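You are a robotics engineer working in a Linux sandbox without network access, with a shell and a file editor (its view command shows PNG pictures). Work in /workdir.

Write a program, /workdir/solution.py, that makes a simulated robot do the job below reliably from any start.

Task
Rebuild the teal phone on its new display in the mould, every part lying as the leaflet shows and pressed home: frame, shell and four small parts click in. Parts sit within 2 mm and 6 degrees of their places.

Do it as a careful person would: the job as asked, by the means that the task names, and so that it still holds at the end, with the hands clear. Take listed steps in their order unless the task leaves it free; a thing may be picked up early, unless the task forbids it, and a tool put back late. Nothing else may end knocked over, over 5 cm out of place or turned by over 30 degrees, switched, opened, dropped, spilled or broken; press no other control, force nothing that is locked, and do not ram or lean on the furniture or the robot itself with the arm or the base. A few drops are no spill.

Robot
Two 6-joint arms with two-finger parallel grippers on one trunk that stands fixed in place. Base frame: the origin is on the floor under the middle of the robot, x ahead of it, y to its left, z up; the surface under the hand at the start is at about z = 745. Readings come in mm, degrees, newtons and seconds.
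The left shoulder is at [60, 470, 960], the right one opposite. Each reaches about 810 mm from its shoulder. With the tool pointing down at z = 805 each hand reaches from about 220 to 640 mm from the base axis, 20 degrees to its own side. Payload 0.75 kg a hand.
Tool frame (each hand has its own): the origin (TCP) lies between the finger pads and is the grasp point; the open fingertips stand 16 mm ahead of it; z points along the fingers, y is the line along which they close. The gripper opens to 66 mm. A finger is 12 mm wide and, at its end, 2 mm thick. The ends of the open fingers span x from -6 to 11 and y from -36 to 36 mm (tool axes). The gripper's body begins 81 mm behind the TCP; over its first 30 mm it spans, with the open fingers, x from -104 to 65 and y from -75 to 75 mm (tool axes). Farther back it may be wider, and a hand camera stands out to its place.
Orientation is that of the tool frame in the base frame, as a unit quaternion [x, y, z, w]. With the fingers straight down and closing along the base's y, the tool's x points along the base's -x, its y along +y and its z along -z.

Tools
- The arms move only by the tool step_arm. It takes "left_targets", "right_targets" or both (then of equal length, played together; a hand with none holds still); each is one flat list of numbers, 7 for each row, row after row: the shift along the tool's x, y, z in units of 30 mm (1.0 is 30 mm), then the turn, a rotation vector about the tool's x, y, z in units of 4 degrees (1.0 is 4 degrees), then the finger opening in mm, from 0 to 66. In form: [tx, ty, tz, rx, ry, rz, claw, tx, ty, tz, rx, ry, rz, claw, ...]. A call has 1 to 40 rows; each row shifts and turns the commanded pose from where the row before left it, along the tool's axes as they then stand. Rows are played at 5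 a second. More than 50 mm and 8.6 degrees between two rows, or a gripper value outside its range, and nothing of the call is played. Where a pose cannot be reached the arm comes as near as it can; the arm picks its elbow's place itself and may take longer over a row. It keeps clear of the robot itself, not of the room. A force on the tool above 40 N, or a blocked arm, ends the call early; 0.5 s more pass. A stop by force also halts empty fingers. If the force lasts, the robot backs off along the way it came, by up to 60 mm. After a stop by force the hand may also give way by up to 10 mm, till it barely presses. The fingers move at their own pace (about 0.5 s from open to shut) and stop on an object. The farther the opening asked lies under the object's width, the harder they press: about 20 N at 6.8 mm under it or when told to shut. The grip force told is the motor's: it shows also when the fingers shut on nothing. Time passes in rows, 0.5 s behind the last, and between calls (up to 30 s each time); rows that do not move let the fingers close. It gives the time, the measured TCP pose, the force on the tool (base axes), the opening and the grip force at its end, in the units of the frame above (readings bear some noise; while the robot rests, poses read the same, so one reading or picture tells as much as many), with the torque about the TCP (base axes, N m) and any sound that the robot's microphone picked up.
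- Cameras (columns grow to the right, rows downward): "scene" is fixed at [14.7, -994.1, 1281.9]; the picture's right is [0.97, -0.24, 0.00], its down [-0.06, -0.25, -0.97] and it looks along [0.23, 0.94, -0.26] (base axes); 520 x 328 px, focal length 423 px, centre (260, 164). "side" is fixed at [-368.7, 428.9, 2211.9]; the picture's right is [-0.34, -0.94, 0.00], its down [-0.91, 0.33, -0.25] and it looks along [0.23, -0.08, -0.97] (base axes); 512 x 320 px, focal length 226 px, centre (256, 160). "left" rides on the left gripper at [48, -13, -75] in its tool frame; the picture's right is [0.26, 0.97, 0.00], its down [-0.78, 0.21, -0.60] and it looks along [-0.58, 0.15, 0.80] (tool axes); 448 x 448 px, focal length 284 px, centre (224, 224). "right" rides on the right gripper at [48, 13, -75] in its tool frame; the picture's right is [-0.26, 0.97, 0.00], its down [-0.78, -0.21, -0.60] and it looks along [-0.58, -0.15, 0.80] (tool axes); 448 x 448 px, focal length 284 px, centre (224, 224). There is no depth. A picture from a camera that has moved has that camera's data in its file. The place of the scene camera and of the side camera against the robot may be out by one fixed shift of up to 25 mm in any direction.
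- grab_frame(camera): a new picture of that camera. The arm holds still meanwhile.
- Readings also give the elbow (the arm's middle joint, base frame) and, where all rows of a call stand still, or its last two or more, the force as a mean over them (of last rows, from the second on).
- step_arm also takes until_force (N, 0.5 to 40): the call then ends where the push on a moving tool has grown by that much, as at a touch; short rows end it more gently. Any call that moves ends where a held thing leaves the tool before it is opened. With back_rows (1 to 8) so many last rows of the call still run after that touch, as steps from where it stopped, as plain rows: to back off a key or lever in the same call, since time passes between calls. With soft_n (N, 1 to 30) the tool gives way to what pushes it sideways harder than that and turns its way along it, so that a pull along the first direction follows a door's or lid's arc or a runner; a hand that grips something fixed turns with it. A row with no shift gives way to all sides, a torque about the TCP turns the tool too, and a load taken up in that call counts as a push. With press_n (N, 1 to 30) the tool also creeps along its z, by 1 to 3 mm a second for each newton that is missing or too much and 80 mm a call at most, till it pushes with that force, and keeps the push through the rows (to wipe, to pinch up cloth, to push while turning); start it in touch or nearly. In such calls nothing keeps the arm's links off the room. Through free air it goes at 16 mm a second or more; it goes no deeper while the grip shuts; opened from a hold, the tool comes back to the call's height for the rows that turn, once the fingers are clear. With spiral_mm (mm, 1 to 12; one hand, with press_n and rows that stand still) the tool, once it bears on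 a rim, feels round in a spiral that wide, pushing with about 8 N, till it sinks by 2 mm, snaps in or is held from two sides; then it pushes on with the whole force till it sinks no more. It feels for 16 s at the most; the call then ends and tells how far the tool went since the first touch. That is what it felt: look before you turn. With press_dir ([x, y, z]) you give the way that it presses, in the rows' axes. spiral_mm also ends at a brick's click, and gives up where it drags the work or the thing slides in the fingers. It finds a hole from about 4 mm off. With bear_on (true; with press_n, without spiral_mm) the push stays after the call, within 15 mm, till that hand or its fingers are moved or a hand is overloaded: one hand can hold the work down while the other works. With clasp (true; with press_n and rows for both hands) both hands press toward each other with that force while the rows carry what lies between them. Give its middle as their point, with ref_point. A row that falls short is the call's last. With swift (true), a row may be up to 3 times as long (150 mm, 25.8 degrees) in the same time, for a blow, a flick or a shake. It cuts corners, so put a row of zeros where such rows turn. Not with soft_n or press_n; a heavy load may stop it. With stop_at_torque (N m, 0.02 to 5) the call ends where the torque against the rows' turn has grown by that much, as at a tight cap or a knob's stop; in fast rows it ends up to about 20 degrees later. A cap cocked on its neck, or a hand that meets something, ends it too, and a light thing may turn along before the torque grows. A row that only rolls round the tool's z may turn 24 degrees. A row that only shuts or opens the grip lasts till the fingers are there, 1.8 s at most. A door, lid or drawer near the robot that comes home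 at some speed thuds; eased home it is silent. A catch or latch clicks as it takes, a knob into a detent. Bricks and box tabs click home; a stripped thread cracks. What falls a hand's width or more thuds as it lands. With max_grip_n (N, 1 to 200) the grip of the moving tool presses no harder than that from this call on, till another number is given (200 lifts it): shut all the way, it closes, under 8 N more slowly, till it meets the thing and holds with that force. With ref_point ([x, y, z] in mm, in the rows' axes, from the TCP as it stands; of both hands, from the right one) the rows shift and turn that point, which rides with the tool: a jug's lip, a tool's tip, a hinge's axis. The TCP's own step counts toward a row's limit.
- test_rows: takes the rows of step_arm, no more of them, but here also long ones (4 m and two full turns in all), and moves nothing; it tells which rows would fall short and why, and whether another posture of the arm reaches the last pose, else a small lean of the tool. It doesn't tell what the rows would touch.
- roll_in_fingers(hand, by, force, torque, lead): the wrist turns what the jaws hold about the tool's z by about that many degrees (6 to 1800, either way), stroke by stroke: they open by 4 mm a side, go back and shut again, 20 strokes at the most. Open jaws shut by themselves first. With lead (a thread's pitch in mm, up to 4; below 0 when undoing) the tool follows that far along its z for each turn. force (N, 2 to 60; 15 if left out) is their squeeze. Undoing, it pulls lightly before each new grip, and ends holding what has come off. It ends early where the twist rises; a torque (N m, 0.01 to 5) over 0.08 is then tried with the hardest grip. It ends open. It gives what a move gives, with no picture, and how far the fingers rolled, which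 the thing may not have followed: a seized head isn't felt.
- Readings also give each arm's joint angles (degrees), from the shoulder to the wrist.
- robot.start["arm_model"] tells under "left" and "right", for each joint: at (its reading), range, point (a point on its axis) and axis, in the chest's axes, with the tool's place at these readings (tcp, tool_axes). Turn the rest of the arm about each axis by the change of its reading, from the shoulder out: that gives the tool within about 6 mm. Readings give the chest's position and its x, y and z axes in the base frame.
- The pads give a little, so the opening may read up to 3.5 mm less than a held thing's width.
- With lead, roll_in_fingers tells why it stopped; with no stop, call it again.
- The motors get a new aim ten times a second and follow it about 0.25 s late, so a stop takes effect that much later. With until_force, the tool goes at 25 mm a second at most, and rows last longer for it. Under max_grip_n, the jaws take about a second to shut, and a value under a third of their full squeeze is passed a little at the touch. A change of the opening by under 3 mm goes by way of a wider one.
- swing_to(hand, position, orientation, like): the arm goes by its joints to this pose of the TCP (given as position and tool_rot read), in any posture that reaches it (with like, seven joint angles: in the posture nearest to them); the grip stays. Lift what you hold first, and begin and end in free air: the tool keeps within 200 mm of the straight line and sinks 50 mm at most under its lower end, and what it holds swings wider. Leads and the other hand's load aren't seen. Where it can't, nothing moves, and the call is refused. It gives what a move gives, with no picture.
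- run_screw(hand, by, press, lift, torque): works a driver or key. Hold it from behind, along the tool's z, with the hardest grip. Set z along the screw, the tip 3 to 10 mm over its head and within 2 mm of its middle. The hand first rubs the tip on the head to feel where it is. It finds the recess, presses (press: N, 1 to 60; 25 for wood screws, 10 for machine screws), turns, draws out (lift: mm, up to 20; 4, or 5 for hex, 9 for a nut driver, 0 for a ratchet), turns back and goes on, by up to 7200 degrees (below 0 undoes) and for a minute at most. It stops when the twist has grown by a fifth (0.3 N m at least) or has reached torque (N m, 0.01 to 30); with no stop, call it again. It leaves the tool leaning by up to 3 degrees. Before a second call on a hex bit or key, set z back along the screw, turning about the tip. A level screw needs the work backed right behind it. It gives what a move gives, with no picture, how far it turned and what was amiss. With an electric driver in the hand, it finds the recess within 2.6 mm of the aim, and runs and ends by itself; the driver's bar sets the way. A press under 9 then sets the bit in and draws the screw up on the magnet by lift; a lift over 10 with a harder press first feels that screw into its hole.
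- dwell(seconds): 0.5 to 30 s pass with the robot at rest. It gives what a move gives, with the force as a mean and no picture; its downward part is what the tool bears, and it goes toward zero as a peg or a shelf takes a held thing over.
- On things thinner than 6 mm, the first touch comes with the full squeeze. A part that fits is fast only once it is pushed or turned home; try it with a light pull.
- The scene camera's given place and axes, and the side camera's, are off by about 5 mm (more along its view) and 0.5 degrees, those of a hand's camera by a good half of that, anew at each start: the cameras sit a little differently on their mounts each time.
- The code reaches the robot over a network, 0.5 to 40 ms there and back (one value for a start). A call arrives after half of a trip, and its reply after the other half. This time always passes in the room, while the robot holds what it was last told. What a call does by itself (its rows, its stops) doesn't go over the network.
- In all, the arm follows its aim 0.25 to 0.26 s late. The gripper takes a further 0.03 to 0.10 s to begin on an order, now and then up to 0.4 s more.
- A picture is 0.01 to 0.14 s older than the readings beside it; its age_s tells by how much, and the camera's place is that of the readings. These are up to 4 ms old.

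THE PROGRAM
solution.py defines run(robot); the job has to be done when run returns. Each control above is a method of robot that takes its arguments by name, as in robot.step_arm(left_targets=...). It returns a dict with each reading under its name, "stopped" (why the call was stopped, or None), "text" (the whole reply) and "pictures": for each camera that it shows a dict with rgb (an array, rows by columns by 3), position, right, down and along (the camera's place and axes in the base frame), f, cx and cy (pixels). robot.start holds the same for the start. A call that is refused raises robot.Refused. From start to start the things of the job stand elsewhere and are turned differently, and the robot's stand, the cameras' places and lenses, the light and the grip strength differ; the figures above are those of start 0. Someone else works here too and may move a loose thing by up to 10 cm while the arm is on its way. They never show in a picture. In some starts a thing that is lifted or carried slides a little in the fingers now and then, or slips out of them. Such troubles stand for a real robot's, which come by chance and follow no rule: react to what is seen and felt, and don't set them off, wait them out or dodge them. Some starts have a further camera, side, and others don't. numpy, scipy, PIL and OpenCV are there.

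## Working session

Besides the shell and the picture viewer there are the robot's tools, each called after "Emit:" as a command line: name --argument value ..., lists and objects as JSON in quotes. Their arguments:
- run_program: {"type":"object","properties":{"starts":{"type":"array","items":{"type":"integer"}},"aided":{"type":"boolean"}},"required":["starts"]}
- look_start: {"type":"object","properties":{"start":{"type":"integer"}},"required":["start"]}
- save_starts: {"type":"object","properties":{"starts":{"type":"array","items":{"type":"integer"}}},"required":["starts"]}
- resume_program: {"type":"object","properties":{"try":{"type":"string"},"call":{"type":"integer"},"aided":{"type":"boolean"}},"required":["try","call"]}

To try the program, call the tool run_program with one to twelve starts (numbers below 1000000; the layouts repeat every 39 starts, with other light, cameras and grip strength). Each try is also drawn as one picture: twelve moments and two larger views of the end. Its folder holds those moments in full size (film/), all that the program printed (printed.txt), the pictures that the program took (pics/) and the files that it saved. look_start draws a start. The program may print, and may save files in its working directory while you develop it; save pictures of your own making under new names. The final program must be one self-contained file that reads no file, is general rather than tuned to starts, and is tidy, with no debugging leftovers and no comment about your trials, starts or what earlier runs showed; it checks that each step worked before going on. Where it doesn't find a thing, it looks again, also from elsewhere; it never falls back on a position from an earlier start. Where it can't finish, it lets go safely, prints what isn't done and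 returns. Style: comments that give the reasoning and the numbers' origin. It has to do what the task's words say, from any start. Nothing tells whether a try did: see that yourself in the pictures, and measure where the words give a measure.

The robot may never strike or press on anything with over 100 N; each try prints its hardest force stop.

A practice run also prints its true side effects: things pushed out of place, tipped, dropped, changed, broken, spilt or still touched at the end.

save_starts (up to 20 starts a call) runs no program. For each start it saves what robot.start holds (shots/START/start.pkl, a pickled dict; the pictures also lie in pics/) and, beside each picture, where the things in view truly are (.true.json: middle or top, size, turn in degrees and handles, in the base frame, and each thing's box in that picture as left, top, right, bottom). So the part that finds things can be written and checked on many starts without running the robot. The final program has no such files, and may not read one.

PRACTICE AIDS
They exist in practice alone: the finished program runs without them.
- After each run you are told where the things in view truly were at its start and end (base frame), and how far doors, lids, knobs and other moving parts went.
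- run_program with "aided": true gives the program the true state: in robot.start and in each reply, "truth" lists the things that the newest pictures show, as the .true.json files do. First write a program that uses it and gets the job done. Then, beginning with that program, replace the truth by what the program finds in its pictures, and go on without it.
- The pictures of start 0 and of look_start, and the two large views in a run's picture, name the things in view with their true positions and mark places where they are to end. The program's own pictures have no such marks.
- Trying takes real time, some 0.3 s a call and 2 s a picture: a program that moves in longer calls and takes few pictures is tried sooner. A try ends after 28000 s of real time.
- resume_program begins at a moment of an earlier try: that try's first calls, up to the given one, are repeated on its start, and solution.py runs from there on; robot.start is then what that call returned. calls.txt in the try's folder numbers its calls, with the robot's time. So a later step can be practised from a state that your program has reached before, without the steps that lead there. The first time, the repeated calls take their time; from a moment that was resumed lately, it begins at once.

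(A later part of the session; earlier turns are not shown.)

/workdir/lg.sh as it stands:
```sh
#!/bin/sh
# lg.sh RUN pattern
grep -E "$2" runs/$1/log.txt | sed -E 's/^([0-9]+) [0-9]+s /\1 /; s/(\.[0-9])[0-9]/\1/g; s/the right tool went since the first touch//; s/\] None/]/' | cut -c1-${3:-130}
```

Emit:
run_program --starts '[4,5,9,10,8,13,26,1]' --aided true

```text
start 4: the program ran to its end; ended at 674 s after 676 calls; force stops 0; side effects: none; picture: runs/043_start4/film.png
truly, at the start (base frame, mm): small display middle [439.0, 293.0, 759.0], turned -81.0 degrees; earpiece middle [417.0, -122.0, 760.0], turned -82.0 degrees; selfie camera middle [423.0, -168.0, 760.0], turned -82.0 degrees; vibration motor middle [410.0, -77.0, 760.0], turned -82.0 degrees; main board middle [544.0, -64.0, 759.0], turned -82.0 degrees; charging board middle [551.0, -120.0, 760.0], turned -82.0 degrees; slim battery middle [562.0, -193.0, 760.0], turned -82.0 degrees; mid frame middle [528.0, 307.0, 760.0], turned -81.0 degrees; main camera middle [466.0, -69.0, 760.0], turned -82.0 degrees; shield lid middle [473.0, -121.0, 759.0], turned -82.0 degrees; loudspeaker middle [480.0, -174.0, 760.0], turned -82.0 degrees; teal phone shell middle [617.0, 321.0, 762.0], turned -81.0 degrees; camera glass middle [488.0, -225.0, 759.0], turned -82.0 degrees; panel rest middle [528.0, 307.0, 751.0], turned -81.0 degrees; module rest middle [498.0, -143.0, 751.0], turned -82.0 degrees; display mould middle [510.0, 105.0, 758.0], turned -90.0 degrees
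truly, at the end (base frame, mm): small display middle [257.0, 110.0, 768.0], turned -91.0 degrees; earpiece middle [368.0, -248.0, 760.0], turned -87.0 degrees; selfie camera middle [370.0, -294.0, 760.0], turned -87.0 degrees; main board middle [499.0, -202.0, 759.0], turned -87.0 degrees; charging board middle [258.0, 60.0, 772.0], turned -91.0 degrees; slim battery middle [506.0, -331.0, 760.0], turned -87.0 degrees; mid frame middle [257.0, 110.0, 771.0], turned -91.0 degrees; shield lid middle [424.0, -251.0, 759.0], turned -87.0 degrees; loudspeaker middle [427.0, -305.0, 760.0], turned -87.0 degrees; teal phone shell middle [617.0, 321.0, 762.0], turned -81.0 degrees; camera glass middle [429.0, -357.0, 759.0], turned -87.0 degrees; module rest middle [447.0, -276.0, 751.0], turned -87.0 degrees; panel rest middle [528.0, 307.0, 751.0], turned -81.0 degrees; display mould middle [257.0, 111.0, 758.0], turned -91.0 degrees; red phone middle [650.0, -675.0, 785.0], turned -90.0 degrees
The display is home, 0.2 mm and 0.1 degrees off.
The mid frame is home, 0.2 mm and 0.0 degrees off.
The charging board is home, 0.2 mm and 1.3 degrees off.
The headphone jack is home, 0.4 mm and 0.9 degrees off.
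The headphone jack is home, 0.4 mm and 1.6 degrees off.
The headphone jack is home, 0.2 mm and 2.1 degrees off.
The headphone jack is home, 0.4 mm and 1.7 degrees off.
The headphone jack is home, 0.2 mm and 1.7 degrees off.
Trouble: it found no way there; nothing moved.
Trouble: it found no way there; nothing moved.
Trouble: it found no way there; nothing moved.
Trouble: it found no way there; nothing moved.
Not done: the mould is not back at its place.

start 5: the program ran to its end; ended at 515 s after 515 calls; force stops 0; side effects: none; picture: runs/043_start5/film.png
truly, at the start (base frame, mm): small display middle [347.0, 314.0, 759.0], turned -91.0 degrees; earpiece middle [359.0, -123.0, 760.0], turned -85.0 degrees; selfie camera middle [364.0, -169.0, 760.0], turned -85.0 degrees; vibration motor middle [355.0, -77.0, 760.0], turned -85.0 degrees; main board middle [489.0, -71.0, 759.0], turned -85.0 degrees; charging board middle [494.0, -127.0, 760.0], turned -85.0 degrees; headphone jack middle [369.0, -221.0, 760.0], turned -85.0 degrees; slim battery middle [501.0, -200.0, 760.0], turned -85.0 degrees; mid frame middle [437.0, 312.0, 760.0], turned -91.0 degrees; main camera middle [411.0, -72.0, 760.0], turned -85.0 degrees; shield lid middle [416.0, -124.0, 759.0], turned -85.0 degrees; loudspeaker middle [421.0, -178.0, 760.0], turned -85.0 degrees; teal phone shell middle [527.0, 310.0, 762.0], turned -91.0 degrees; camera glass middle [426.0, -230.0, 759.0], turned -85.0 degrees; panel rest middle [437.0, 312.0, 751.0], turned -91.0 degrees; display mould middle [510.0, 105.0, 758.0], turned -90.0 degrees
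truly, at the end (base frame, mm): small display middle [512.0, 100.0, 768.0], turned -91.0 degrees; earpiece middle [355.0, -242.0, 760.0], turned -83.0 degrees; selfie camera middle [361.0, -288.0, 760.0], turned -83.0 degrees; main board middle [483.0, -185.0, 759.0], turned -83.0 degrees; charging board middle [512.0, 51.0, 772.0], turned -95.0 degrees; headphone jack middle [531.0, 48.0, 772.0], turned -92.0 degrees; slim battery middle [499.0, -315.0, 760.0], turned -83.0 degrees; mid frame middle [512.0, 100.0, 771.0], turned -91.0 degrees; shield lid middle [411.0, -241.0, 759.0], turned -83.0 degrees; loudspeaker middle [418.0, -295.0, 760.0], turned -83.0 degrees; teal phone shell middle [527.0, 310.0, 762.0], turned -91.0 degrees; camera glass middle [425.0, -346.0, 759.0], turned -83.0 degrees; panel rest middle [437.0, 312.0, 751.0], turned -91.0 degrees; module rest middle [437.0, -264.0, 751.0], turned -83.0 degrees; display mould middle [513.0, 100.0, 758.0], turned -91.0 degrees; red phone middle [650.0, -675.0, 785.0], turned -90.0 degrees
The display is home, 0.2 mm and 0.1 degrees off.
The mid frame is home, 0.2 mm and 0.1 degrees off.
The charging board is home, 0.2 mm and 0.4 degrees off.
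The headphone jack is home, 0.6 mm and 0.5 degrees off.

start 9: the program ran to its end; ended at 728 s after 742 calls; force stops 0; side effects: none; picture: runs/043_start9/film.png
truly, at the start (base frame, mm): small display middle [450.0, 314.0, 759.0], turned -96.0 degrees; earpiece middle [389.0, -179.0, 760.0], turned -70.0 degrees; selfie camera middle [405.0, -222.0, 760.0], turned -70.0 degrees; vibration motor middle [373.0, -136.0, 760.0], turned -70.0 degrees; main board middle [501.0, -95.0, 759.0], turned -70.0 degrees; charging board middle [520.0, -148.0, 760.0], turned -70.0 degrees; headphone jack middle [423.0, -271.0, 760.0], turned -70.0 degrees; slim battery middle [546.0, -217.0, 760.0], turned -70.0 degrees; mid frame middle [540.0, 305.0, 760.0], turned -96.0 degrees; main camera middle [426.0, -116.0, 760.0], turned -70.0 degrees; shield lid middle [444.0, -165.0, 759.0], turned -70.0 degrees; loudspeaker middle [462.0, -216.0, 760.0], turned -70.0 degrees; teal phone shell middle [629.0, 296.0, 762.0], turned -96.0 degrees; module rest middle [473.0, -182.0, 751.0], turned -70.0 degrees; display mould middle [510.0, 105.0, 758.0], turned -90.0 degrees; panel rest middle [540.0, 305.0, 751.0], turned -96.0 degrees
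truly, at the end (base frame, mm): small display middle [513.0, 106.0, 768.0], turned -91.0 degrees; earpiece middle [350.0, -248.0, 760.0], turned -78.0 degrees; selfie camera middle [359.0, -293.0, 760.0], turned -78.0 degrees; main board middle [473.0, -181.0, 759.0], turned -78.0 degrees; charging board middle [513.0, 57.0, 772.0], turned -95.0 degrees; headphone jack middle [531.0, 54.0, 772.0], turned -92.0 degrees; slim battery middle [500.0, -308.0, 760.0], turned -78.0 degrees; mid frame middle [513.0, 106.0, 771.0], turned -92.0 degrees; shield lid middle [406.0, -242.0, 759.0], turned -78.0 degrees; loudspeaker middle [417.0, -295.0, 760.0], turned -78.0 degrees; teal phone shell middle [629.0, 296.0, 762.0], turned -96.0 degrees; module rest middle [433.0, -263.0, 751.0], turned -78.0 degrees; panel rest middle [540.0, 305.0, 751.0], turned -96.0 degrees; display mould middle [513.0, 106.0, 758.0], turned -91.0 degrees; red phone middle [650.0, -675.0, 785.0], turned -90.0 degrees
The display is home, 0.3 mm and 0.0 degrees off.
The mid frame is home, 0.1 mm and 0.2 degrees off.
The charging board is home, 0.2 mm and 0.0 degrees off.
The headphone jack is home, 0.6 mm and 2.1 degrees off.
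The headphone jack is home, 0.5 mm and 3.6 degrees off.
The headphone jack is home, 0.7 mm and 2.5 degrees off.
The headphone jack is home, 0.6 mm and 2.5 degrees off.
The headphone jack is not home yet.
The headphone jack is home, 0.3 mm and 3.2 degrees off.

start 10: the program ran to its end; ended at 700 s after 716 calls; force stops 0; side effects: none; picture: runs/043_start10/film.png
truly, at the start (base frame, mm): small display middle [474.0, 332.0, 759.0], turned -101.0 degrees; earpiece middle [344.0, -70.0, 760.0], turned -91.0 degrees; selfie camera middle [343.0, -116.0, 760.0], turned -91.0 degrees; vibration motor middle [344.0, -24.0, 760.0], turned -91.0 degrees; main board middle [478.0, -33.0, 759.0], turned -91.0 degrees; charging board middle [477.0, -89.0, 760.0], turned -91.0 degrees; headphone jack middle [342.0, -168.0, 760.0], turned -91.0 degrees; slim battery middle [476.0, -163.0, 760.0], turned -91.0 degrees; mid frame middle [563.0, 315.0, 760.0], turned -101.0 degrees; main camera middle [400.0, -26.0, 760.0], turned -91.0 degrees; shield lid middle [399.0, -78.0, 759.0], turned -91.0 degrees; loudspeaker middle [398.0, -132.0, 760.0], turned -91.0 degrees; teal phone shell middle [651.0, 297.0, 762.0], turned -101.0 degrees; camera glass middle [397.0, -184.0, 759.0], turned -91.0 degrees; panel rest middle [563.0, 315.0, 751.0], turned -101.0 degrees; module rest middle [421.0, -104.0, 751.0], turned -91.0 degrees
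truly, at the end (base frame, mm): small display middle [328.0, 114.0, 768.0], turned -91.0 degrees; earpiece middle [362.0, -249.0, 760.0], turned -83.0 degrees; selfie camera middle [368.0, -294.0, 760.0], turned -83.0 degrees; main board middle [490.0, -192.0, 759.0], turned -83.0 degrees; charging board middle [329.0, 65.0, 772.0], turned -94.0 degrees; headphone jack middle [347.0, 62.0, 772.0], turned -91.0 degrees; slim battery middle [506.0, -321.0, 760.0], turned -83.0 degrees; mid frame middle [328.0, 114.0, 771.0], turned -91.0 degrees; shield lid middle [418.0, -248.0, 759.0], turned -83.0 degrees; loudspeaker middle [425.0, -301.0, 760.0], turned -83.0 degrees; teal phone shell middle [651.0, 297.0, 762.0], turned -101.0 degrees; camera glass middle [431.0, -353.0, 759.0], turned -83.0 degrees; module rest middle [443.0, -271.0, 751.0], turned -83.0 degrees; panel rest middle [563.0, 315.0, 751.0], turned -101.0 degrees; display mould middle [329.0, 114.0, 758.0], turned -91.0 degrees; red phone middle [650.0, -675.0, 785.0], turned -90.0 degrees
The display is home, 0.4 mm and 0.1 degrees off.
The mid frame is home, 0.8 mm and 0.1 degrees off.
The charging board is home, 0.4 mm and 0.8 degrees off.
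The headphone jack is home, 0.2 mm and 0.5 degrees off.
The headphone jack is home, 0.8 mm and 1.2 degrees off.
The headphone jack is not home yet.
The headphone jack is not home yet.
The headphone jack is home, 0.6 mm and 0.9 degrees off.
The headphone jack is home, 0.6 mm and 1.0 degrees off.
Trouble: it found no way there; nothing moved.
Trouble: it found no way there; nothing moved.
Trouble: it found no way there; nothing moved.
Trouble: something is in the way beside the mould.
Not done: the mould is not back at its place.

start 8: the program ran to its end; ended at 722 s after 751 calls; force stops 0; side effects: none; picture: runs/043_start8/film.png
truly, at the start (base frame, mm): small display middle [428.0, 352.0, 759.0], turned -71.0 degrees; earpiece middle [472.0, -80.0, 760.0], turned -92.0 degrees; selfie camera middle [470.0, -126.0, 760.0], turned -92.0 degrees; vibration motor middle [473.0, -34.0, 760.0], turned -92.0 degrees; main board middle [607.0, -46.0, 759.0], turned -92.0 degrees; charging board middle [605.0, -102.0, 760.0], turned -92.0 degrees; headphone jack middle [468.0, -178.0, 760.0], turned -92.0 degrees; slim battery middle [602.0, -175.0, 760.0], turned -92.0 degrees; mid frame middle [513.0, 382.0, 760.0], turned -71.0 degrees; main camera middle [529.0, -36.0, 760.0], turned -92.0 degrees; shield lid middle [527.0, -88.0, 759.0], turned -92.0 degrees; loudspeaker middle [525.0, -142.0, 760.0], turned -92.0 degrees; teal phone shell middle [598.0, 412.0, 762.0], turned -71.0 degrees; camera glass middle [523.0, -194.0, 759.0], turned -92.0 degrees; panel rest middle [513.0, 382.0, 751.0], turned -71.0 degrees; module rest middle [548.0, -115.0, 751.0], turned -92.0 degrees
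truly, at the end (base frame, mm): small display middle [341.0, 158.0, 768.0], turned -91.0 degrees; earpiece middle [369.0, -248.0, 760.0], turned -90.0 degrees; selfie camera middle [369.0, -294.0, 760.0], turned -90.0 degrees; main board middle [503.0, -208.0, 759.0], turned -90.0 degrees; charging board middle [341.0, 109.0, 772.0], turned -94.0 degrees; headphone jack middle [360.0, 106.0, 772.0], turned -91.0 degrees; slim battery middle [503.0, -338.0, 760.0], turned -90.0 degrees; mid frame middle [341.0, 158.0, 771.0], turned -91.0 degrees; shield lid middle [425.0, -254.0, 759.0], turned -90.0 degrees; loudspeaker middle [425.0, -308.0, 760.0], turned -90.0 degrees; teal phone shell middle [598.0, 412.0, 762.0], turned -71.0 degrees; camera glass middle [425.0, -360.0, 759.0], turned -90.0 degrees; module rest middle [447.0, -280.0, 751.0], turned -90.0 degrees; panel rest middle [513.0, 382.0, 751.0], turned -71.0 degrees; display mould middle [341.0, 158.0, 758.0], turned -91.0 degrees; red phone middle [650.0, -625.0, 785.0], turned -90.0 degrees
The display is home, 0.2 mm and 0.1 degrees off.
The mid frame is home, 0.4 mm and 0.0 degrees off.
The charging board is home, 0.4 mm and 1.3 degrees off.
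The headphone jack is home, 0.4 mm and 1.1 degrees off.
The headphone jack is not home yet.
The headphone jack is home, 0.2 mm and 1.5 degrees off.
The headphone jack is not home yet.
The headphone jack is home, 0.5 mm and 2.3 degrees off.
Trouble: it found no way there; nothing moved.
Trouble: it found no way there; nothing moved.
Trouble: it found no way there; nothing moved.
Trouble: it found no way there; nothing moved.
Not done: the mould is not back at its place.

start 13: the program ran to its end; ended at 801 s after 802 calls; force stops 0; side effects: none; picture: runs/043_start13/film.png
truly, at the start (base frame, mm): small display middle [449.0, 354.0, 759.0], turned -92.0 degrees; earpiece middle [399.0, -154.0, 760.0], turned -72.0 degrees; vibration motor middle [385.0, -110.0, 760.0], turned -72.0 degrees; main board middle [514.0, -75.0, 759.0], turned -72.0 degrees; charging board middle [531.0, -128.0, 760.0], turned -72.0 degrees; headphone jack middle [428.0, -247.0, 760.0], turned -72.0 degrees; slim battery middle [554.0, -199.0, 760.0], turned -72.0 degrees; mid frame middle [539.0, 350.0, 760.0], turned -92.0 degrees; main camera middle [438.0, -93.0, 760.0], turned -72.0 degrees; shield lid middle [454.0, -142.0, 759.0], turned -72.0 degrees; loudspeaker middle [470.0, -194.0, 760.0], turned -72.0 degrees; teal phone shell middle [629.0, 346.0, 762.0], turned -92.0 degrees; camera glass middle [486.0, -243.0, 759.0], turned -72.0 degrees; display mould middle [510.0, 105.0, 758.0], turned -90.0 degrees; panel rest middle [539.0, 350.0, 751.0], turned -92.0 degrees; module rest middle [483.0, -160.0, 751.0], turned -72.0 degrees
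truly, at the end (base frame, mm): small display middle [514.0, 107.0, 768.0], turned -91.0 degrees; earpiece middle [359.0, -252.0, 760.0], turned -79.0 degrees; selfie camera middle [368.0, -297.0, 760.0], turned -79.0 degrees; main board middle [484.0, -187.0, 759.0], turned -79.0 degrees; charging board middle [515.0, 57.0, 772.0], turned -94.0 degrees; headphone jack middle [533.0, 55.0, 772.0], turned -91.0 degrees; slim battery middle [508.0, -315.0, 760.0], turned -79.0 degrees; mid frame middle [514.0, 107.0, 771.0], turned -91.0 degrees; shield lid middle [416.0, -247.0, 759.0], turned -79.0 degrees; loudspeaker middle [426.0, -300.0, 760.0], turned -79.0 degrees; teal phone shell middle [629.0, 346.0, 762.0], turned -92.0 degrees; camera glass middle [435.0, -351.0, 759.0], turned -79.0 degrees; module rest middle [442.0, -268.0, 751.0], turned -79.0 degrees; panel rest middle [539.0, 350.0, 751.0], turned -92.0 degrees; display mould middle [515.0, 106.0, 758.0], turned -91.0 degrees; red phone middle [650.0, -675.0, 785.0], turned -90.0 degrees
The display is home, 0.4 mm and 0.0 degrees off.
Trouble with the mid frame: it has slipped out of the fingers.
The mid frame lies face up at 477, 204, 743.
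The mid frame is home, 0.3 mm and 0.0 degrees off.
The charging board is home, 0.5 mm and 1.7 degrees off.
The headphone jack is not home yet.
The headphone jack is not home yet.
The headphone jack is home, 0.2 mm and 1.5 degrees off.
The headphone jack is home, 0.3 mm and 1.5 degrees off.
The headphone jack is home, 0.4 mm and 1.3 degrees off.
The headphone jack is not home yet.
The headphone jack is home, 0.1 mm and 0.3 degrees off.

start 26: the program ran to its end; ended at 804 s after 855 calls; force stops 0; side effects: none; picture: runs/043_start26/film.png
truly, at the start (base frame, mm): small display middle [418.0, 362.0, 759.0], turned -67.0 degrees; earpiece middle [415.0, -91.0, 760.0], turned -68.0 degrees; selfie camera middle [432.0, -134.0, 760.0], turned -68.0 degrees; vibration motor middle [398.0, -49.0, 760.0], turned -68.0 degrees; main board middle [524.0, -4.0, 759.0], turned -68.0 degrees; charging board middle [545.0, -56.0, 760.0], turned -68.0 degrees; slim battery middle [573.0, -124.0, 760.0], turned -68.0 degrees; mid frame middle [500.0, 397.0, 760.0], turned -67.0 degrees; main camera middle [450.0, -28.0, 760.0], turned -68.0 degrees; shield lid middle [469.0, -76.0, 759.0], turned -68.0 degrees; loudspeaker middle [490.0, -126.0, 760.0], turned -68.0 degrees; teal phone shell middle [583.0, 433.0, 762.0], turned -67.0 degrees; camera glass middle [509.0, -174.0, 759.0], turned -68.0 degrees; panel rest middle [500.0, 397.0, 751.0], turned -67.0 degrees; module rest middle [499.0, -92.0, 751.0], turned -68.0 degrees; display mould middle [610.0, 155.0, 758.0], turned -90.0 degrees
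truly, at the end (base frame, mm): small display middle [596.0, 162.0, 768.0], turned -91.0 degrees; earpiece middle [354.0, -249.0, 760.0], turned -79.0 degrees; selfie camera middle [362.0, -295.0, 760.0], turned -79.0 degrees; main board middle [478.0, -185.0, 759.0], turned -79.0 degrees; charging board middle [596.0, 113.0, 772.0], turned -94.0 degrees; slim battery middle [502.0, -313.0, 760.0], turned -79.0 degrees; mid frame middle [596.0, 162.0, 771.0], turned -91.0 degrees; shield lid middle [410.0, -245.0, 759.0], turned -79.0 degrees; loudspeaker middle [420.0, -298.0, 760.0], turned -79.0 degrees; teal phone shell middle [583.0, 433.0, 762.0], turned -67.0 degrees; camera glass middle [429.0, -349.0, 759.0], turned -79.0 degrees; panel rest middle [500.0, 397.0, 751.0], turned -67.0 degrees; module rest middle [436.0, -267.0, 751.0], turned -79.0 degrees; display mould middle [596.0, 162.0, 758.0], turned -91.0 degrees
The display is home, 0.1 mm and 0.1 degrees off.
The mid frame is home, 0.4 mm and 0.1 degrees off.
The charging board is home, 0.4 mm and 0.5 degrees off.
The headphone jack is home, 0.4 mm and 1.3 degrees off.
The headphone jack is not home yet.
The headphone jack is not home yet.
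The headphone jack is not home yet.

start 1: the program ran to its end; ended at 839 s after 843 calls; force stops 0; side effects: none; picture: runs/043_start1/film.png
truly, at the start (base frame, mm): small display middle [445.0, 420.0, 759.0], turned -94.0 degrees; earpiece middle [452.0, -80.0, 760.0], turned -66.0 degrees; selfie camera middle [470.0, -122.0, 760.0], turned -66.0 degrees; vibration motor middle [433.0, -37.0, 760.0], turned -66.0 degrees; main board middle [558.0, 11.0, 759.0], turned -66.0 degrees; charging board middle [581.0, -40.0, 760.0], turned -66.0 degrees; headphone jack middle [491.0, -169.0, 760.0], turned -66.0 degrees; slim battery middle [611.0, -108.0, 760.0], turned -66.0 degrees; mid frame middle [535.0, 414.0, 760.0], turned -94.0 degrees; main camera middle [484.0, -15.0, 760.0], turned -66.0 degrees; shield lid middle [505.0, -62.0, 759.0], turned -66.0 degrees; loudspeaker middle [527.0, -112.0, 760.0], turned -66.0 degrees; teal phone shell middle [625.0, 407.0, 762.0], turned -94.0 degrees; camera glass middle [548.0, -159.0, 759.0], turned -66.0 degrees; module rest middle [536.0, -77.0, 751.0], turned -66.0 degrees; display mould middle [560.0, 205.0, 758.0], turned -90.0 degrees
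truly, at the end (base frame, mm): small display middle [564.0, 201.0, 768.0], turned -91.0 degrees; earpiece middle [351.0, -245.0, 760.0], turned -85.0 degrees; selfie camera middle [355.0, -291.0, 760.0], turned -85.0 degrees; main board middle [481.0, -193.0, 759.0], turned -85.0 degrees; charging board middle [564.0, 152.0, 772.0], turned -94.0 degrees; headphone jack middle [582.0, 149.0, 772.0], turned -91.0 degrees; slim battery middle [492.0, -323.0, 760.0], turned -85.0 degrees; mid frame middle [564.0, 201.0, 771.0], turned -91.0 degrees; shield lid middle [407.0, -246.0, 759.0], turned -85.0 degrees; loudspeaker middle [412.0, -300.0, 760.0], turned -85.0 degrees; teal phone shell middle [625.0, 407.0, 762.0], turned -94.0 degrees; camera glass middle [417.0, -352.0, 759.0], turned -85.0 degrees; module rest middle [431.0, -270.0, 751.0], turned -85.0 degrees; panel rest middle [535.0, 414.0, 751.0], turned -94.0 degrees; display mould middle [564.0, 201.0, 758.0], turned -91.0 degrees; red phone middle [700.0, -575.0, 785.0], turned -90.0 degrees
The display is home, 0.5 mm and 0.1 degrees off.
The mid frame is home, 0.3 mm and 0.0 degrees off.
The charging board is home, 0.4 mm and 2.4 degrees off.
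The headphone jack is home, 0.4 mm and 3.3 degrees off.
The headphone jack is home, 0.5 mm and 2.3 degrees off.
The headphone jack is home, 0.2 mm and 2.3 degrees off.
The headphone jack is home, 0.3 mm and 2.1 degrees off.
The headphone jack is not home yet.
The headphone jack is home, 0.6 mm and 2.3 degrees off.
```

```bash
cd /workdir; for s in 4 5 9 10 8 13 26 1; do echo == $s; ./lg.sh 043_start$s "NEAR|INSPECT (jack|charge)|NUDGE|shove|SHOVE|TROUBLE|CRASH|STUCK" 85 | sed 's/np.float64//; s/INSPECT //; s/ T .*//'; grep plough runs/043_start$s/log.txt | tr -d '[]' | awk '{if($14>m)m=$14; if($8<z)z=$8} END{print "maxFz",m,"dz",z}'; done
```

```text
== 4
0 NEAR
338 charge 0.8 [-0.0 0.2 -0.2 -0.5 1.1 1.2] 0.4 4
409 jack 0.8 [-0.3 -0.1 -0.0 -1.0 -0.9 0.8] 0.4 4
458 jack 0.8 [-0.3 -0.1 -0.0 -0.1 -0.1 1.5] 0.4 4
508 jack 0.8 [0.0 -0.1 -0.0 -0.6 -0.6 2.1] 0.3 4
558 jack 0.8 [-0.3 -0.0 -0.0 -0.6 -0.4 1.6] 0.5 4
606 jack 0.8 [0.1 -0.1 0.0 0.8 -1.1 1.7] 0.4 4
614 charge 0.8 [-0.3 0.0 -0.1 -0.1 0.8 -0.2] 0.3 4
623 shove right ((0.0), 10, 320) 46.0 [151.3 -253.6] 3.1 0.0 [253.8 -142.7 
655 TROUBLE bring it found no way there; nothing moved
660 TROUBLE bring it found no way there; nothing moved
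665 TROUBLE bring it found no way there; nothing moved
670 TROUBLE bring it found no way there; nothing moved
maxFz 3.80 dz -0.96
== 5
319 charge 0.7 [-0.1 0.1 -0.2 0.2 1.4 0.3] 0.2 4
388 jack 0.7 [-0.5 0.2 0.2 8.1 -0.8 0.5] 0.6 4
408 TROUBLE the fingers have missed it
416 charge 0.7 [0.1 -0.2 -0.2 0.8 1.9 0.2] 0.2 4
426 shove right ((0.0), 10, 320) 46.0 [138.6 -211.5] 4.5 0.1 [309.2 -134.7 
461 shove left ((-90.0), -10, 60) 23.0 [-1.4 -212.1] -0.5 -1.4 [225.8 105.2
487 shove left ((90.0), -20, 320) 46.0 [-1.2 -152.2] -2.9 -0.2 [286.9 106.8
maxFz 13.6 dz -4.82
== 9
350 charge 0.7 [0.1 -0.0 -0.4 -0.5 2.4 0.0] 0.2 4
420 jack 0.7 [-0.4 -0.3 -0.1 -1.9 -2.1 2.1] 0.6 4
469 jack 0.8 [0.1 -0.5 -0.0 -2.7 -2.4 3.5] 0.9 4
517 jack 0.8 [0.2 -0.6 -0.0 -3.3 -2.3 2.4] 0.9 4
564 jack 0.8 [-0.0 -0.6 -0.0 -3.6 -2.2 2.4] 0.9 4
612 jack 0.7 [0.7 -0.2 0.7 -0.6 -8.5 2.5] 0.9 4
623 NUDGE jack [-1.0 0.0] 7.0 0.1 -0.1
635 jack 0.7 [-0.2 -0.1 -0.0 -1.4 -3.2 3.1] 0.6 4
643 charge 0.7 [0.2 -0.2 -0.3 0.0 2.3 -0.2] 0.4 4
653 shove right ((0.0), 10, 320) 46.0 [149.9 -222.8] 2.5 -0.7 [289.9 -144.6
689 shove left ((-90.0), -10, 60) 23.0 [0.3 -223.6] -0.6 0.1 [221.5 110.2 7
714 shove left ((90.0), -20, 320) 46.0 [-4.7 -150.1] -1.5 -0.1 [295.5 116.0
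maxFz 13.4 dz -5.60
== 10
338 charge 0.8 [-0.1 0.3 -0.2 -0.1 -0.4 0.7] 0.5 4
409 jack 0.7 [-0.0 0.2 0.0 0.3 -1.2 -0.4] 0.2 4
458 jack 0.7 [-0.7 0.0 0.1 -0.9 -0.7 1.1] 0.8 4
506 jack 0.8 [0.4 -0.4 1.5 -0.6 -1.2 0.9] 0.5 4
518 NUDGE jack [-1.0 0.0] 7.0 -0.5 -0.2
531 jack 0.8 [0.4 -0.0 0.6 -0.9 -6.5 -1.9] 0.6 4
542 NUDGE jack [-1.0 0.0] 7.0 0.2 -0.6
556 NUDGE jack [-1.0 0.0] 7.0 -1.2 -0.1
569 jack 0.8 [-0.5 0.1 -0.1 0.0 -0.3 0.8] 0.6 4
618 jack 0.7 [-0.3 0.5 0.0 -0.2 -1.1 1.0] 0.6 4
626 charge 0.7 [0.4 0.1 -0.1 0.0 -0.7 1.5] 0.7 4
636 shove right ((0.0), 10, 320) 46.0 [158.1 -248.3] 0.7 -1.1 [252.1 -149.1
668 TROUBLE bring it found no way there; nothing moved
673 TROUBLE bring it found no way there; nothing moved
678 TROUBLE bring it found no way there; nothing moved
688 shove left ((-90.0), -10, 60) 23.0 [-0.7 -247.7] -0.5 -0.0 [207.8 120.1
711 shove left ((90.0), -20, 320) 46.0 [-4.9 -185.0] -0.6 11.6 [276.3 121.8
711 TROUBLE bring something is in the way beside the mould
maxFz 16.5 dz -3.80
== 8
341 charge 0.7 [0.1 0.3 -0.1 0.3 0.3 1.2] 0.5 4
426 jack 0.7 [-0.3 0.1 0.1 4.6 -0.2 1.1] 0.4 4
473 jack 0.8 [-0.2 0.8 0.6 12.0 -0.6 1.0] 0.9 4
486 NUDGE jack [0.0 -1.0] 7.0 -0.1 -0.2
501 jack 0.8 [0.1 -0.0 -0.2 -0.8 -0.6 1.5] 0.2 4
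612 jack 0.8 [0.3 0.0 0.6 -0.1 -6.3 0.0] 0.3 4
623 NUDGE jack [-1.0 -0.0] 7.0 0.0 0.1
635 jack 0.8 [-0.2 0.4 -0.1 2.2 -0.4 2.3] 0.7 4
643 charge 0.7 [0.2 -0.3 -0.2 0.4 0.5 -1.2] 0.5 4
652 shove right ((0.0), 10, 320) 46.0 [197.5 -226.3] 1.6 0.0 [280.5 -143.3 
693 shove left ((-90.0), -5, 60) 25.5 [-0.2 -225.0] -0.4 -0.2 [216.1 164.1 
719 TROUBLE bring it found no way there; nothing moved
728 TROUBLE bring it found no way there; nothing moved
737 TROUBLE bring it found no way there; nothing moved
745 TROUBLE bring it found no way there; nothing moved
maxFz 21.4 dz -2.29
== 13
194 TROUBLE frame Astray [463.9 194.9 753.9]
360 charge 0.7 [0.0 -0.5 -0.4 -0.1 1.9 -1.7] 0.8 4
445 jack 0.7 [0.0 2.4 1.0 16.0 -2.9 -0.2] 2.6 4
457 NUDGE jack [-0.0 -1.0] 9.0 -0.2 -0.2
470 jack 0.7 [0.0 1.2 0.7 13.3 -3.1 -0.3] 1.3 4
482 NUDGE jack [-0.0 -1.0] 7.0 0.4 -0.0
495 jack 0.8 [-0.1 0.1 0.0 3.1 -1.3 1.5] 0.3 4
544 jack 0.8 [-0.0 -0.2 0.0 1.1 -1.3 1.5] 0.5 4
592 jack 0.9 [0.0 -0.3 0.0 -0.2 -1.4 1.2] 0.5 4
652 jack 0.8 [0.0 1.5 0.8 13.6 -1.7 1.3] 1.8 4
664 NUDGE jack [-0.0 -1.0] 7.0 -0.2 0.6
677 NUDGE jack [-0.0 -1.0] 7.0 -0.0 -0.1
692 jack 0.7 [0.0 0.1 0.0 6.6 -1.2 -0.1] 0.3 4
700 charge 0.7 [0.1 -0.0 -0.2 -0.2 2.2 -0.5] 0.2 4
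709 shove right ((0.0), 10, 320) 46.0 [151.9 -239.1] 0.6 -0.0 [262.8 -145.1
746 shove left ((-90.0), -5, 60) 25.5 [0.0 -237.9] -0.6 -0.4 [218.2 114.8 7
772 shove left ((90.0), -20, 320) 46.0 [-6.8 -171.7] -1.8 0.1 [284.9 124.0 
maxFz 14.9 dz -3.69
== 26
0 NEAR
478 charge 0.8 [-0.4 -0.1 -0.2 -0.9 1.2 0.5] 0.5 4
547 jack 0.8 [-0.1 -0.3 -0.1 -1.1 -1.2 1.2] 0.5 4
594 jack 0.8 [0.2 -0.2 0.6 -1.9 -7.5 0.4] 0.3 4
607 NUDGE jack [-0.0 1.0] 7.0 -0.3 0.5
620 jack 0.8 [0.5 0.0 0.5 -1.5 -6.9 3.4] 0.7 4
632 NUDGE jack [-1.0 -0.0] 7.0 -0.5 -0.5
644 NUDGE jack [-1.0 -0.0] 7.0 0.2 0.9
657 NUDGE jack [-1.0 -0.0] 7.0 0.1 -0.6
706 jack 0.9 [-0.3 -1.3 0.5 -14.9 -1.1 1.0] 1.6 4
727 STUCK Stuck('test time')
749 shove right ((0.0), 10, 320) 46.0 [209.4 -312.9] 3.3 -0.1 [281.2 -145.3
791 shove left ((-90.0), -10, 60) 23.0 [0.0 -317.0] -0.3 0.0 [206.1 171.3 7
818 shove left ((90.0), -20, 320) 46.0 [-2.7 -245.1] -1.1 -0.0 [278.5 174.7
maxFz 17.0 dz -5.83
== 1
0 NEAR
342 charge 0.7 [0.0 0.4 -0.2 -0.5 0.7 2.4] 0.9 4
444 jack 0.7 [-0.3 -0.0 -0.1 -1.7 -0.6 3.3] 0.6 4
494 jack 0.7 [-0.4 -0.1 -0.1 -1.6 -1.3 2.3] 0.6 4
543 jack 0.8 [-0.1 -0.0 -0.1 -0.5 -1.1 2.3] 0.4 4
592 jack 0.8 [-0.2 0.0 -0.1 -0.5 -0.9 2.0] 0.4 4
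638 jack 0.8 [0.2 -1.0 1.2 0.2 -0.1 0.2] 1.0 4
650 NUDGE jack [-0.0 1.0] 7.0 -0.0 -0.3
664 NUDGE jack [-0.0 1.0] 7.0 -0.0 -0.2
676 jack 0.8 [-0.5 -0.0 -0.2 -1.2 -0.8 2.2] 0.7 4
684 charge 0.7 [0.0 -0.3 -0.1 0.6 0.0 0.2] 0.3 4
693 shove right ((180.0), -20, 320) 46.0 [241.8 -282.9] 3.9 0.1 [290.3 -139
739 shove left ((-90.0), -15, 60) 20.5 [-0.0 -287.1] -0.3 -0.0 [192.6 204.5
761 shove left ((-90.0), -10, 60) 23.0 [1.8 -261.3] -1.1 0.3 [218.5 202.8 7
787 shove left ((-90.0), -10, 60) 23.0 [3.5 -238.9] -1.9 0.3 [240.6 200.8 7
814 shove left ((-90.0), 10, 320) 46.0 [-1.0 -164.9] -1.3 -0.1 [315.2 205.0
maxFz 20.4 dz -5.41
```

```bash
cd /workdir; ls; ls src; cat mk.sh; cat final.py; wc -l src/*.py; cat x19.py x20.py
```

```text
__pycache__
al.py
an10.py
an2.py
an3.py
an4.py
an5.py
an6.py
an7.py
an8.py
an9.py
arm0.py
avg.py
ba.py
ba1.py
carry.py
chk.py
cl.py
col.py
cr.py
dev.py
df.py
e1.py
e10.py
e11.py
e12.py
e13.py
e14.py
e2.py
e3.py
e4.py
e5.py
e6.py
e7.py
e8.py
e9.py
ed.py
final.py
final_v1.py
final_v2.py
fing.pkl
fing.py
fing2.py
geo.py
head.txt
ins.py
kin.py
lf.py
lg.sh
lm.py
mk.sh
mm.py
mont.py
ms.py
nu.py
o2.py
o3.py
od.py
ortho.py
ph.py
pics
pl.py
plot.py
pp.py
pq.py
r18.npy
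reg.py
reg.txt
room.py
runs
se.out
se.py
sf.py
sh.py
shots
sl.py
sn.py
solution.py
src
src_v1
src_v10
src_v11
src_v2
src_v3
src_v4
src_v5
src_v6
src_v7
src_v8
src_v9
st.py
st0.py
start0
t.py
t1.py
t2.py
t3.py
t_cal.py
t_joint.py
t_off.py
t_off2.py
t_search.py
tab.py
tj.py
tr.py
v
x1.py
x10.py
x11.py
x12.py
x13.py
x14.py
x15.py
x16.py
x17.py
x18.py
x19.py
x2.py
x20.py
x3.py
x4.py
x5.py
x6.py
x7.py
x8.py
x9.py
a_base.py
b_arm.py
c_model.py
d_things.py
e_vision.py
f_hand.py
g_bench.py
g_relief.py
h_job.py
i_run.py
old_b_arm.txt
z_dev.py
#!/bin/sh
cd /workdir; cat src/a_base.py src/b_arm.py src/c_model.py src/d_things.py src/e_vision.py src/f_hand.py src/g_relief.py src/g_bench.py "$@" > solution.py; python3 -m py_compile solution.py
import re,ast
out=open('head.txt').read()
for f in 'a_base b_arm c_model d_things e_vision f_hand g_relief g_bench h_job i_run'.split():
    s=''.join(l for l in open(f'src/{f}.py') if not l.strip().startswith(('log(','hop(','view.entry')))
    out=out.rstrip('\n')+('\n' if f=='a_base' else '\n\n\n')+s.strip('\n')+'\n'
assert not re.search(r'\blog\(|truth|\.entry|\bhop\(',out.replace('np.log(',''))
open('solution.py','w').write(out)
tree=ast.parse(out)
for fn in ast.walk(tree):
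    if isinstance(fn,ast.FunctionDef):
        st={n.id for n in ast.walk(fn) if isinstance(n,ast.Name) and isinstance(n.ctx,ast.Store)}|{a.arg for a in fn.args.args}
        ld={n.id for n in ast.walk(fn) if isinstance(n,ast.Name) and isinstance(n.ctx,ast.Load)}
        if st-ld-{'_','self'}:print('unused in',fn.name,st-ld-{'_','self'})
A={n.attr for n in ast.walk(tree) if isinstance(n,ast.Attribute) and isinstance(n.ctx,ast.Store)}-{n.attr for n in ast.walk(tree) if isinstance(n,ast.Attribute) and isinstance(n.ctx,ast.Load)}
print('attrs never read',A,'lines',out.count('\n'),'long',sum(len(l)>130 for l in out.split('\n')),max(map(len,out.split('\n'))))
    67 src/a_base.py
   137 src/b_arm.py
    72 src/c_model.py
   121 src/d_things.py
   246 src/e_vision.py
   260 src/f_hand.py
   218 src/g_bench.py
   217 src/g_relief.py
   732 src/h_job.py
    17 src/i_run.py
    73 src/z_dev.py
  2160 total
def run(robot):
  try:
    J=Job(robot);J.prepare();J.find(J.left,'mould')
    if J.left.place['mould'][0,3]<535:WORK['mould']=flat(272,-38,TABLE,-90)
    J.arrange();J.find(J.right,'mould');J.done=['x']
    log('FINISH');J.finish();log('FINISHED')
  except (Trouble,Stuck) as e:log('STUCK',repr(e))
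  except Exception:
    import traceback;log('CRASH',traceback.format_exc())
  finally:dump()
def run(robot):
  try:
    J=Job(robot);S={s.part:s for s in STEPS};STEPS[:]=[S[p] for p in('display','frame','charge','jack')]
    if int(robot.start['left_position'][0])%3==0:WORK['mould']=flat(268,-38,TABLE,-90);log('NEAR')
    try:
        J.prepare()
        for step in STEPS:J.fit(step);log('DONE',step.part,J.misses)
        hand=J.right;step=S['jack']
        while CALLS[0]<600:
            J.done.remove('jack');J.trim=np.zeros(2)
            try:J.fetch(hand,step)
            except Trouble as e:log('TROUBLE',e);break
            J.fit(step);log('DONE',step.part,J.misses)
        J.inspect(hand,S['charge'])
    except (Stuck,Trouble) as e:log('STUCK',repr(e))
    log('FINISH');J.finish();log('FINISHED',J.clicks(),len(J.done))
  except (Trouble,Stuck) as e:log('STUCK',repr(e))
  except Exception:
    import traceback;log('CRASH',traceback.format_exc())
  finally:dump()
_use=Job.use
def use(self,hand):
    if CALLS[0]>720 and hand and not getattr(self,'over',0):self.over=1;raise Stuck('test time')
    return _use(self,hand)
Job.use=use
_fin=Job.finish
def fin(self):
    self.over=1;self.home.pop('modules',None);self.home.pop('panels',None);_fin(self)
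Job.finish=fin
```

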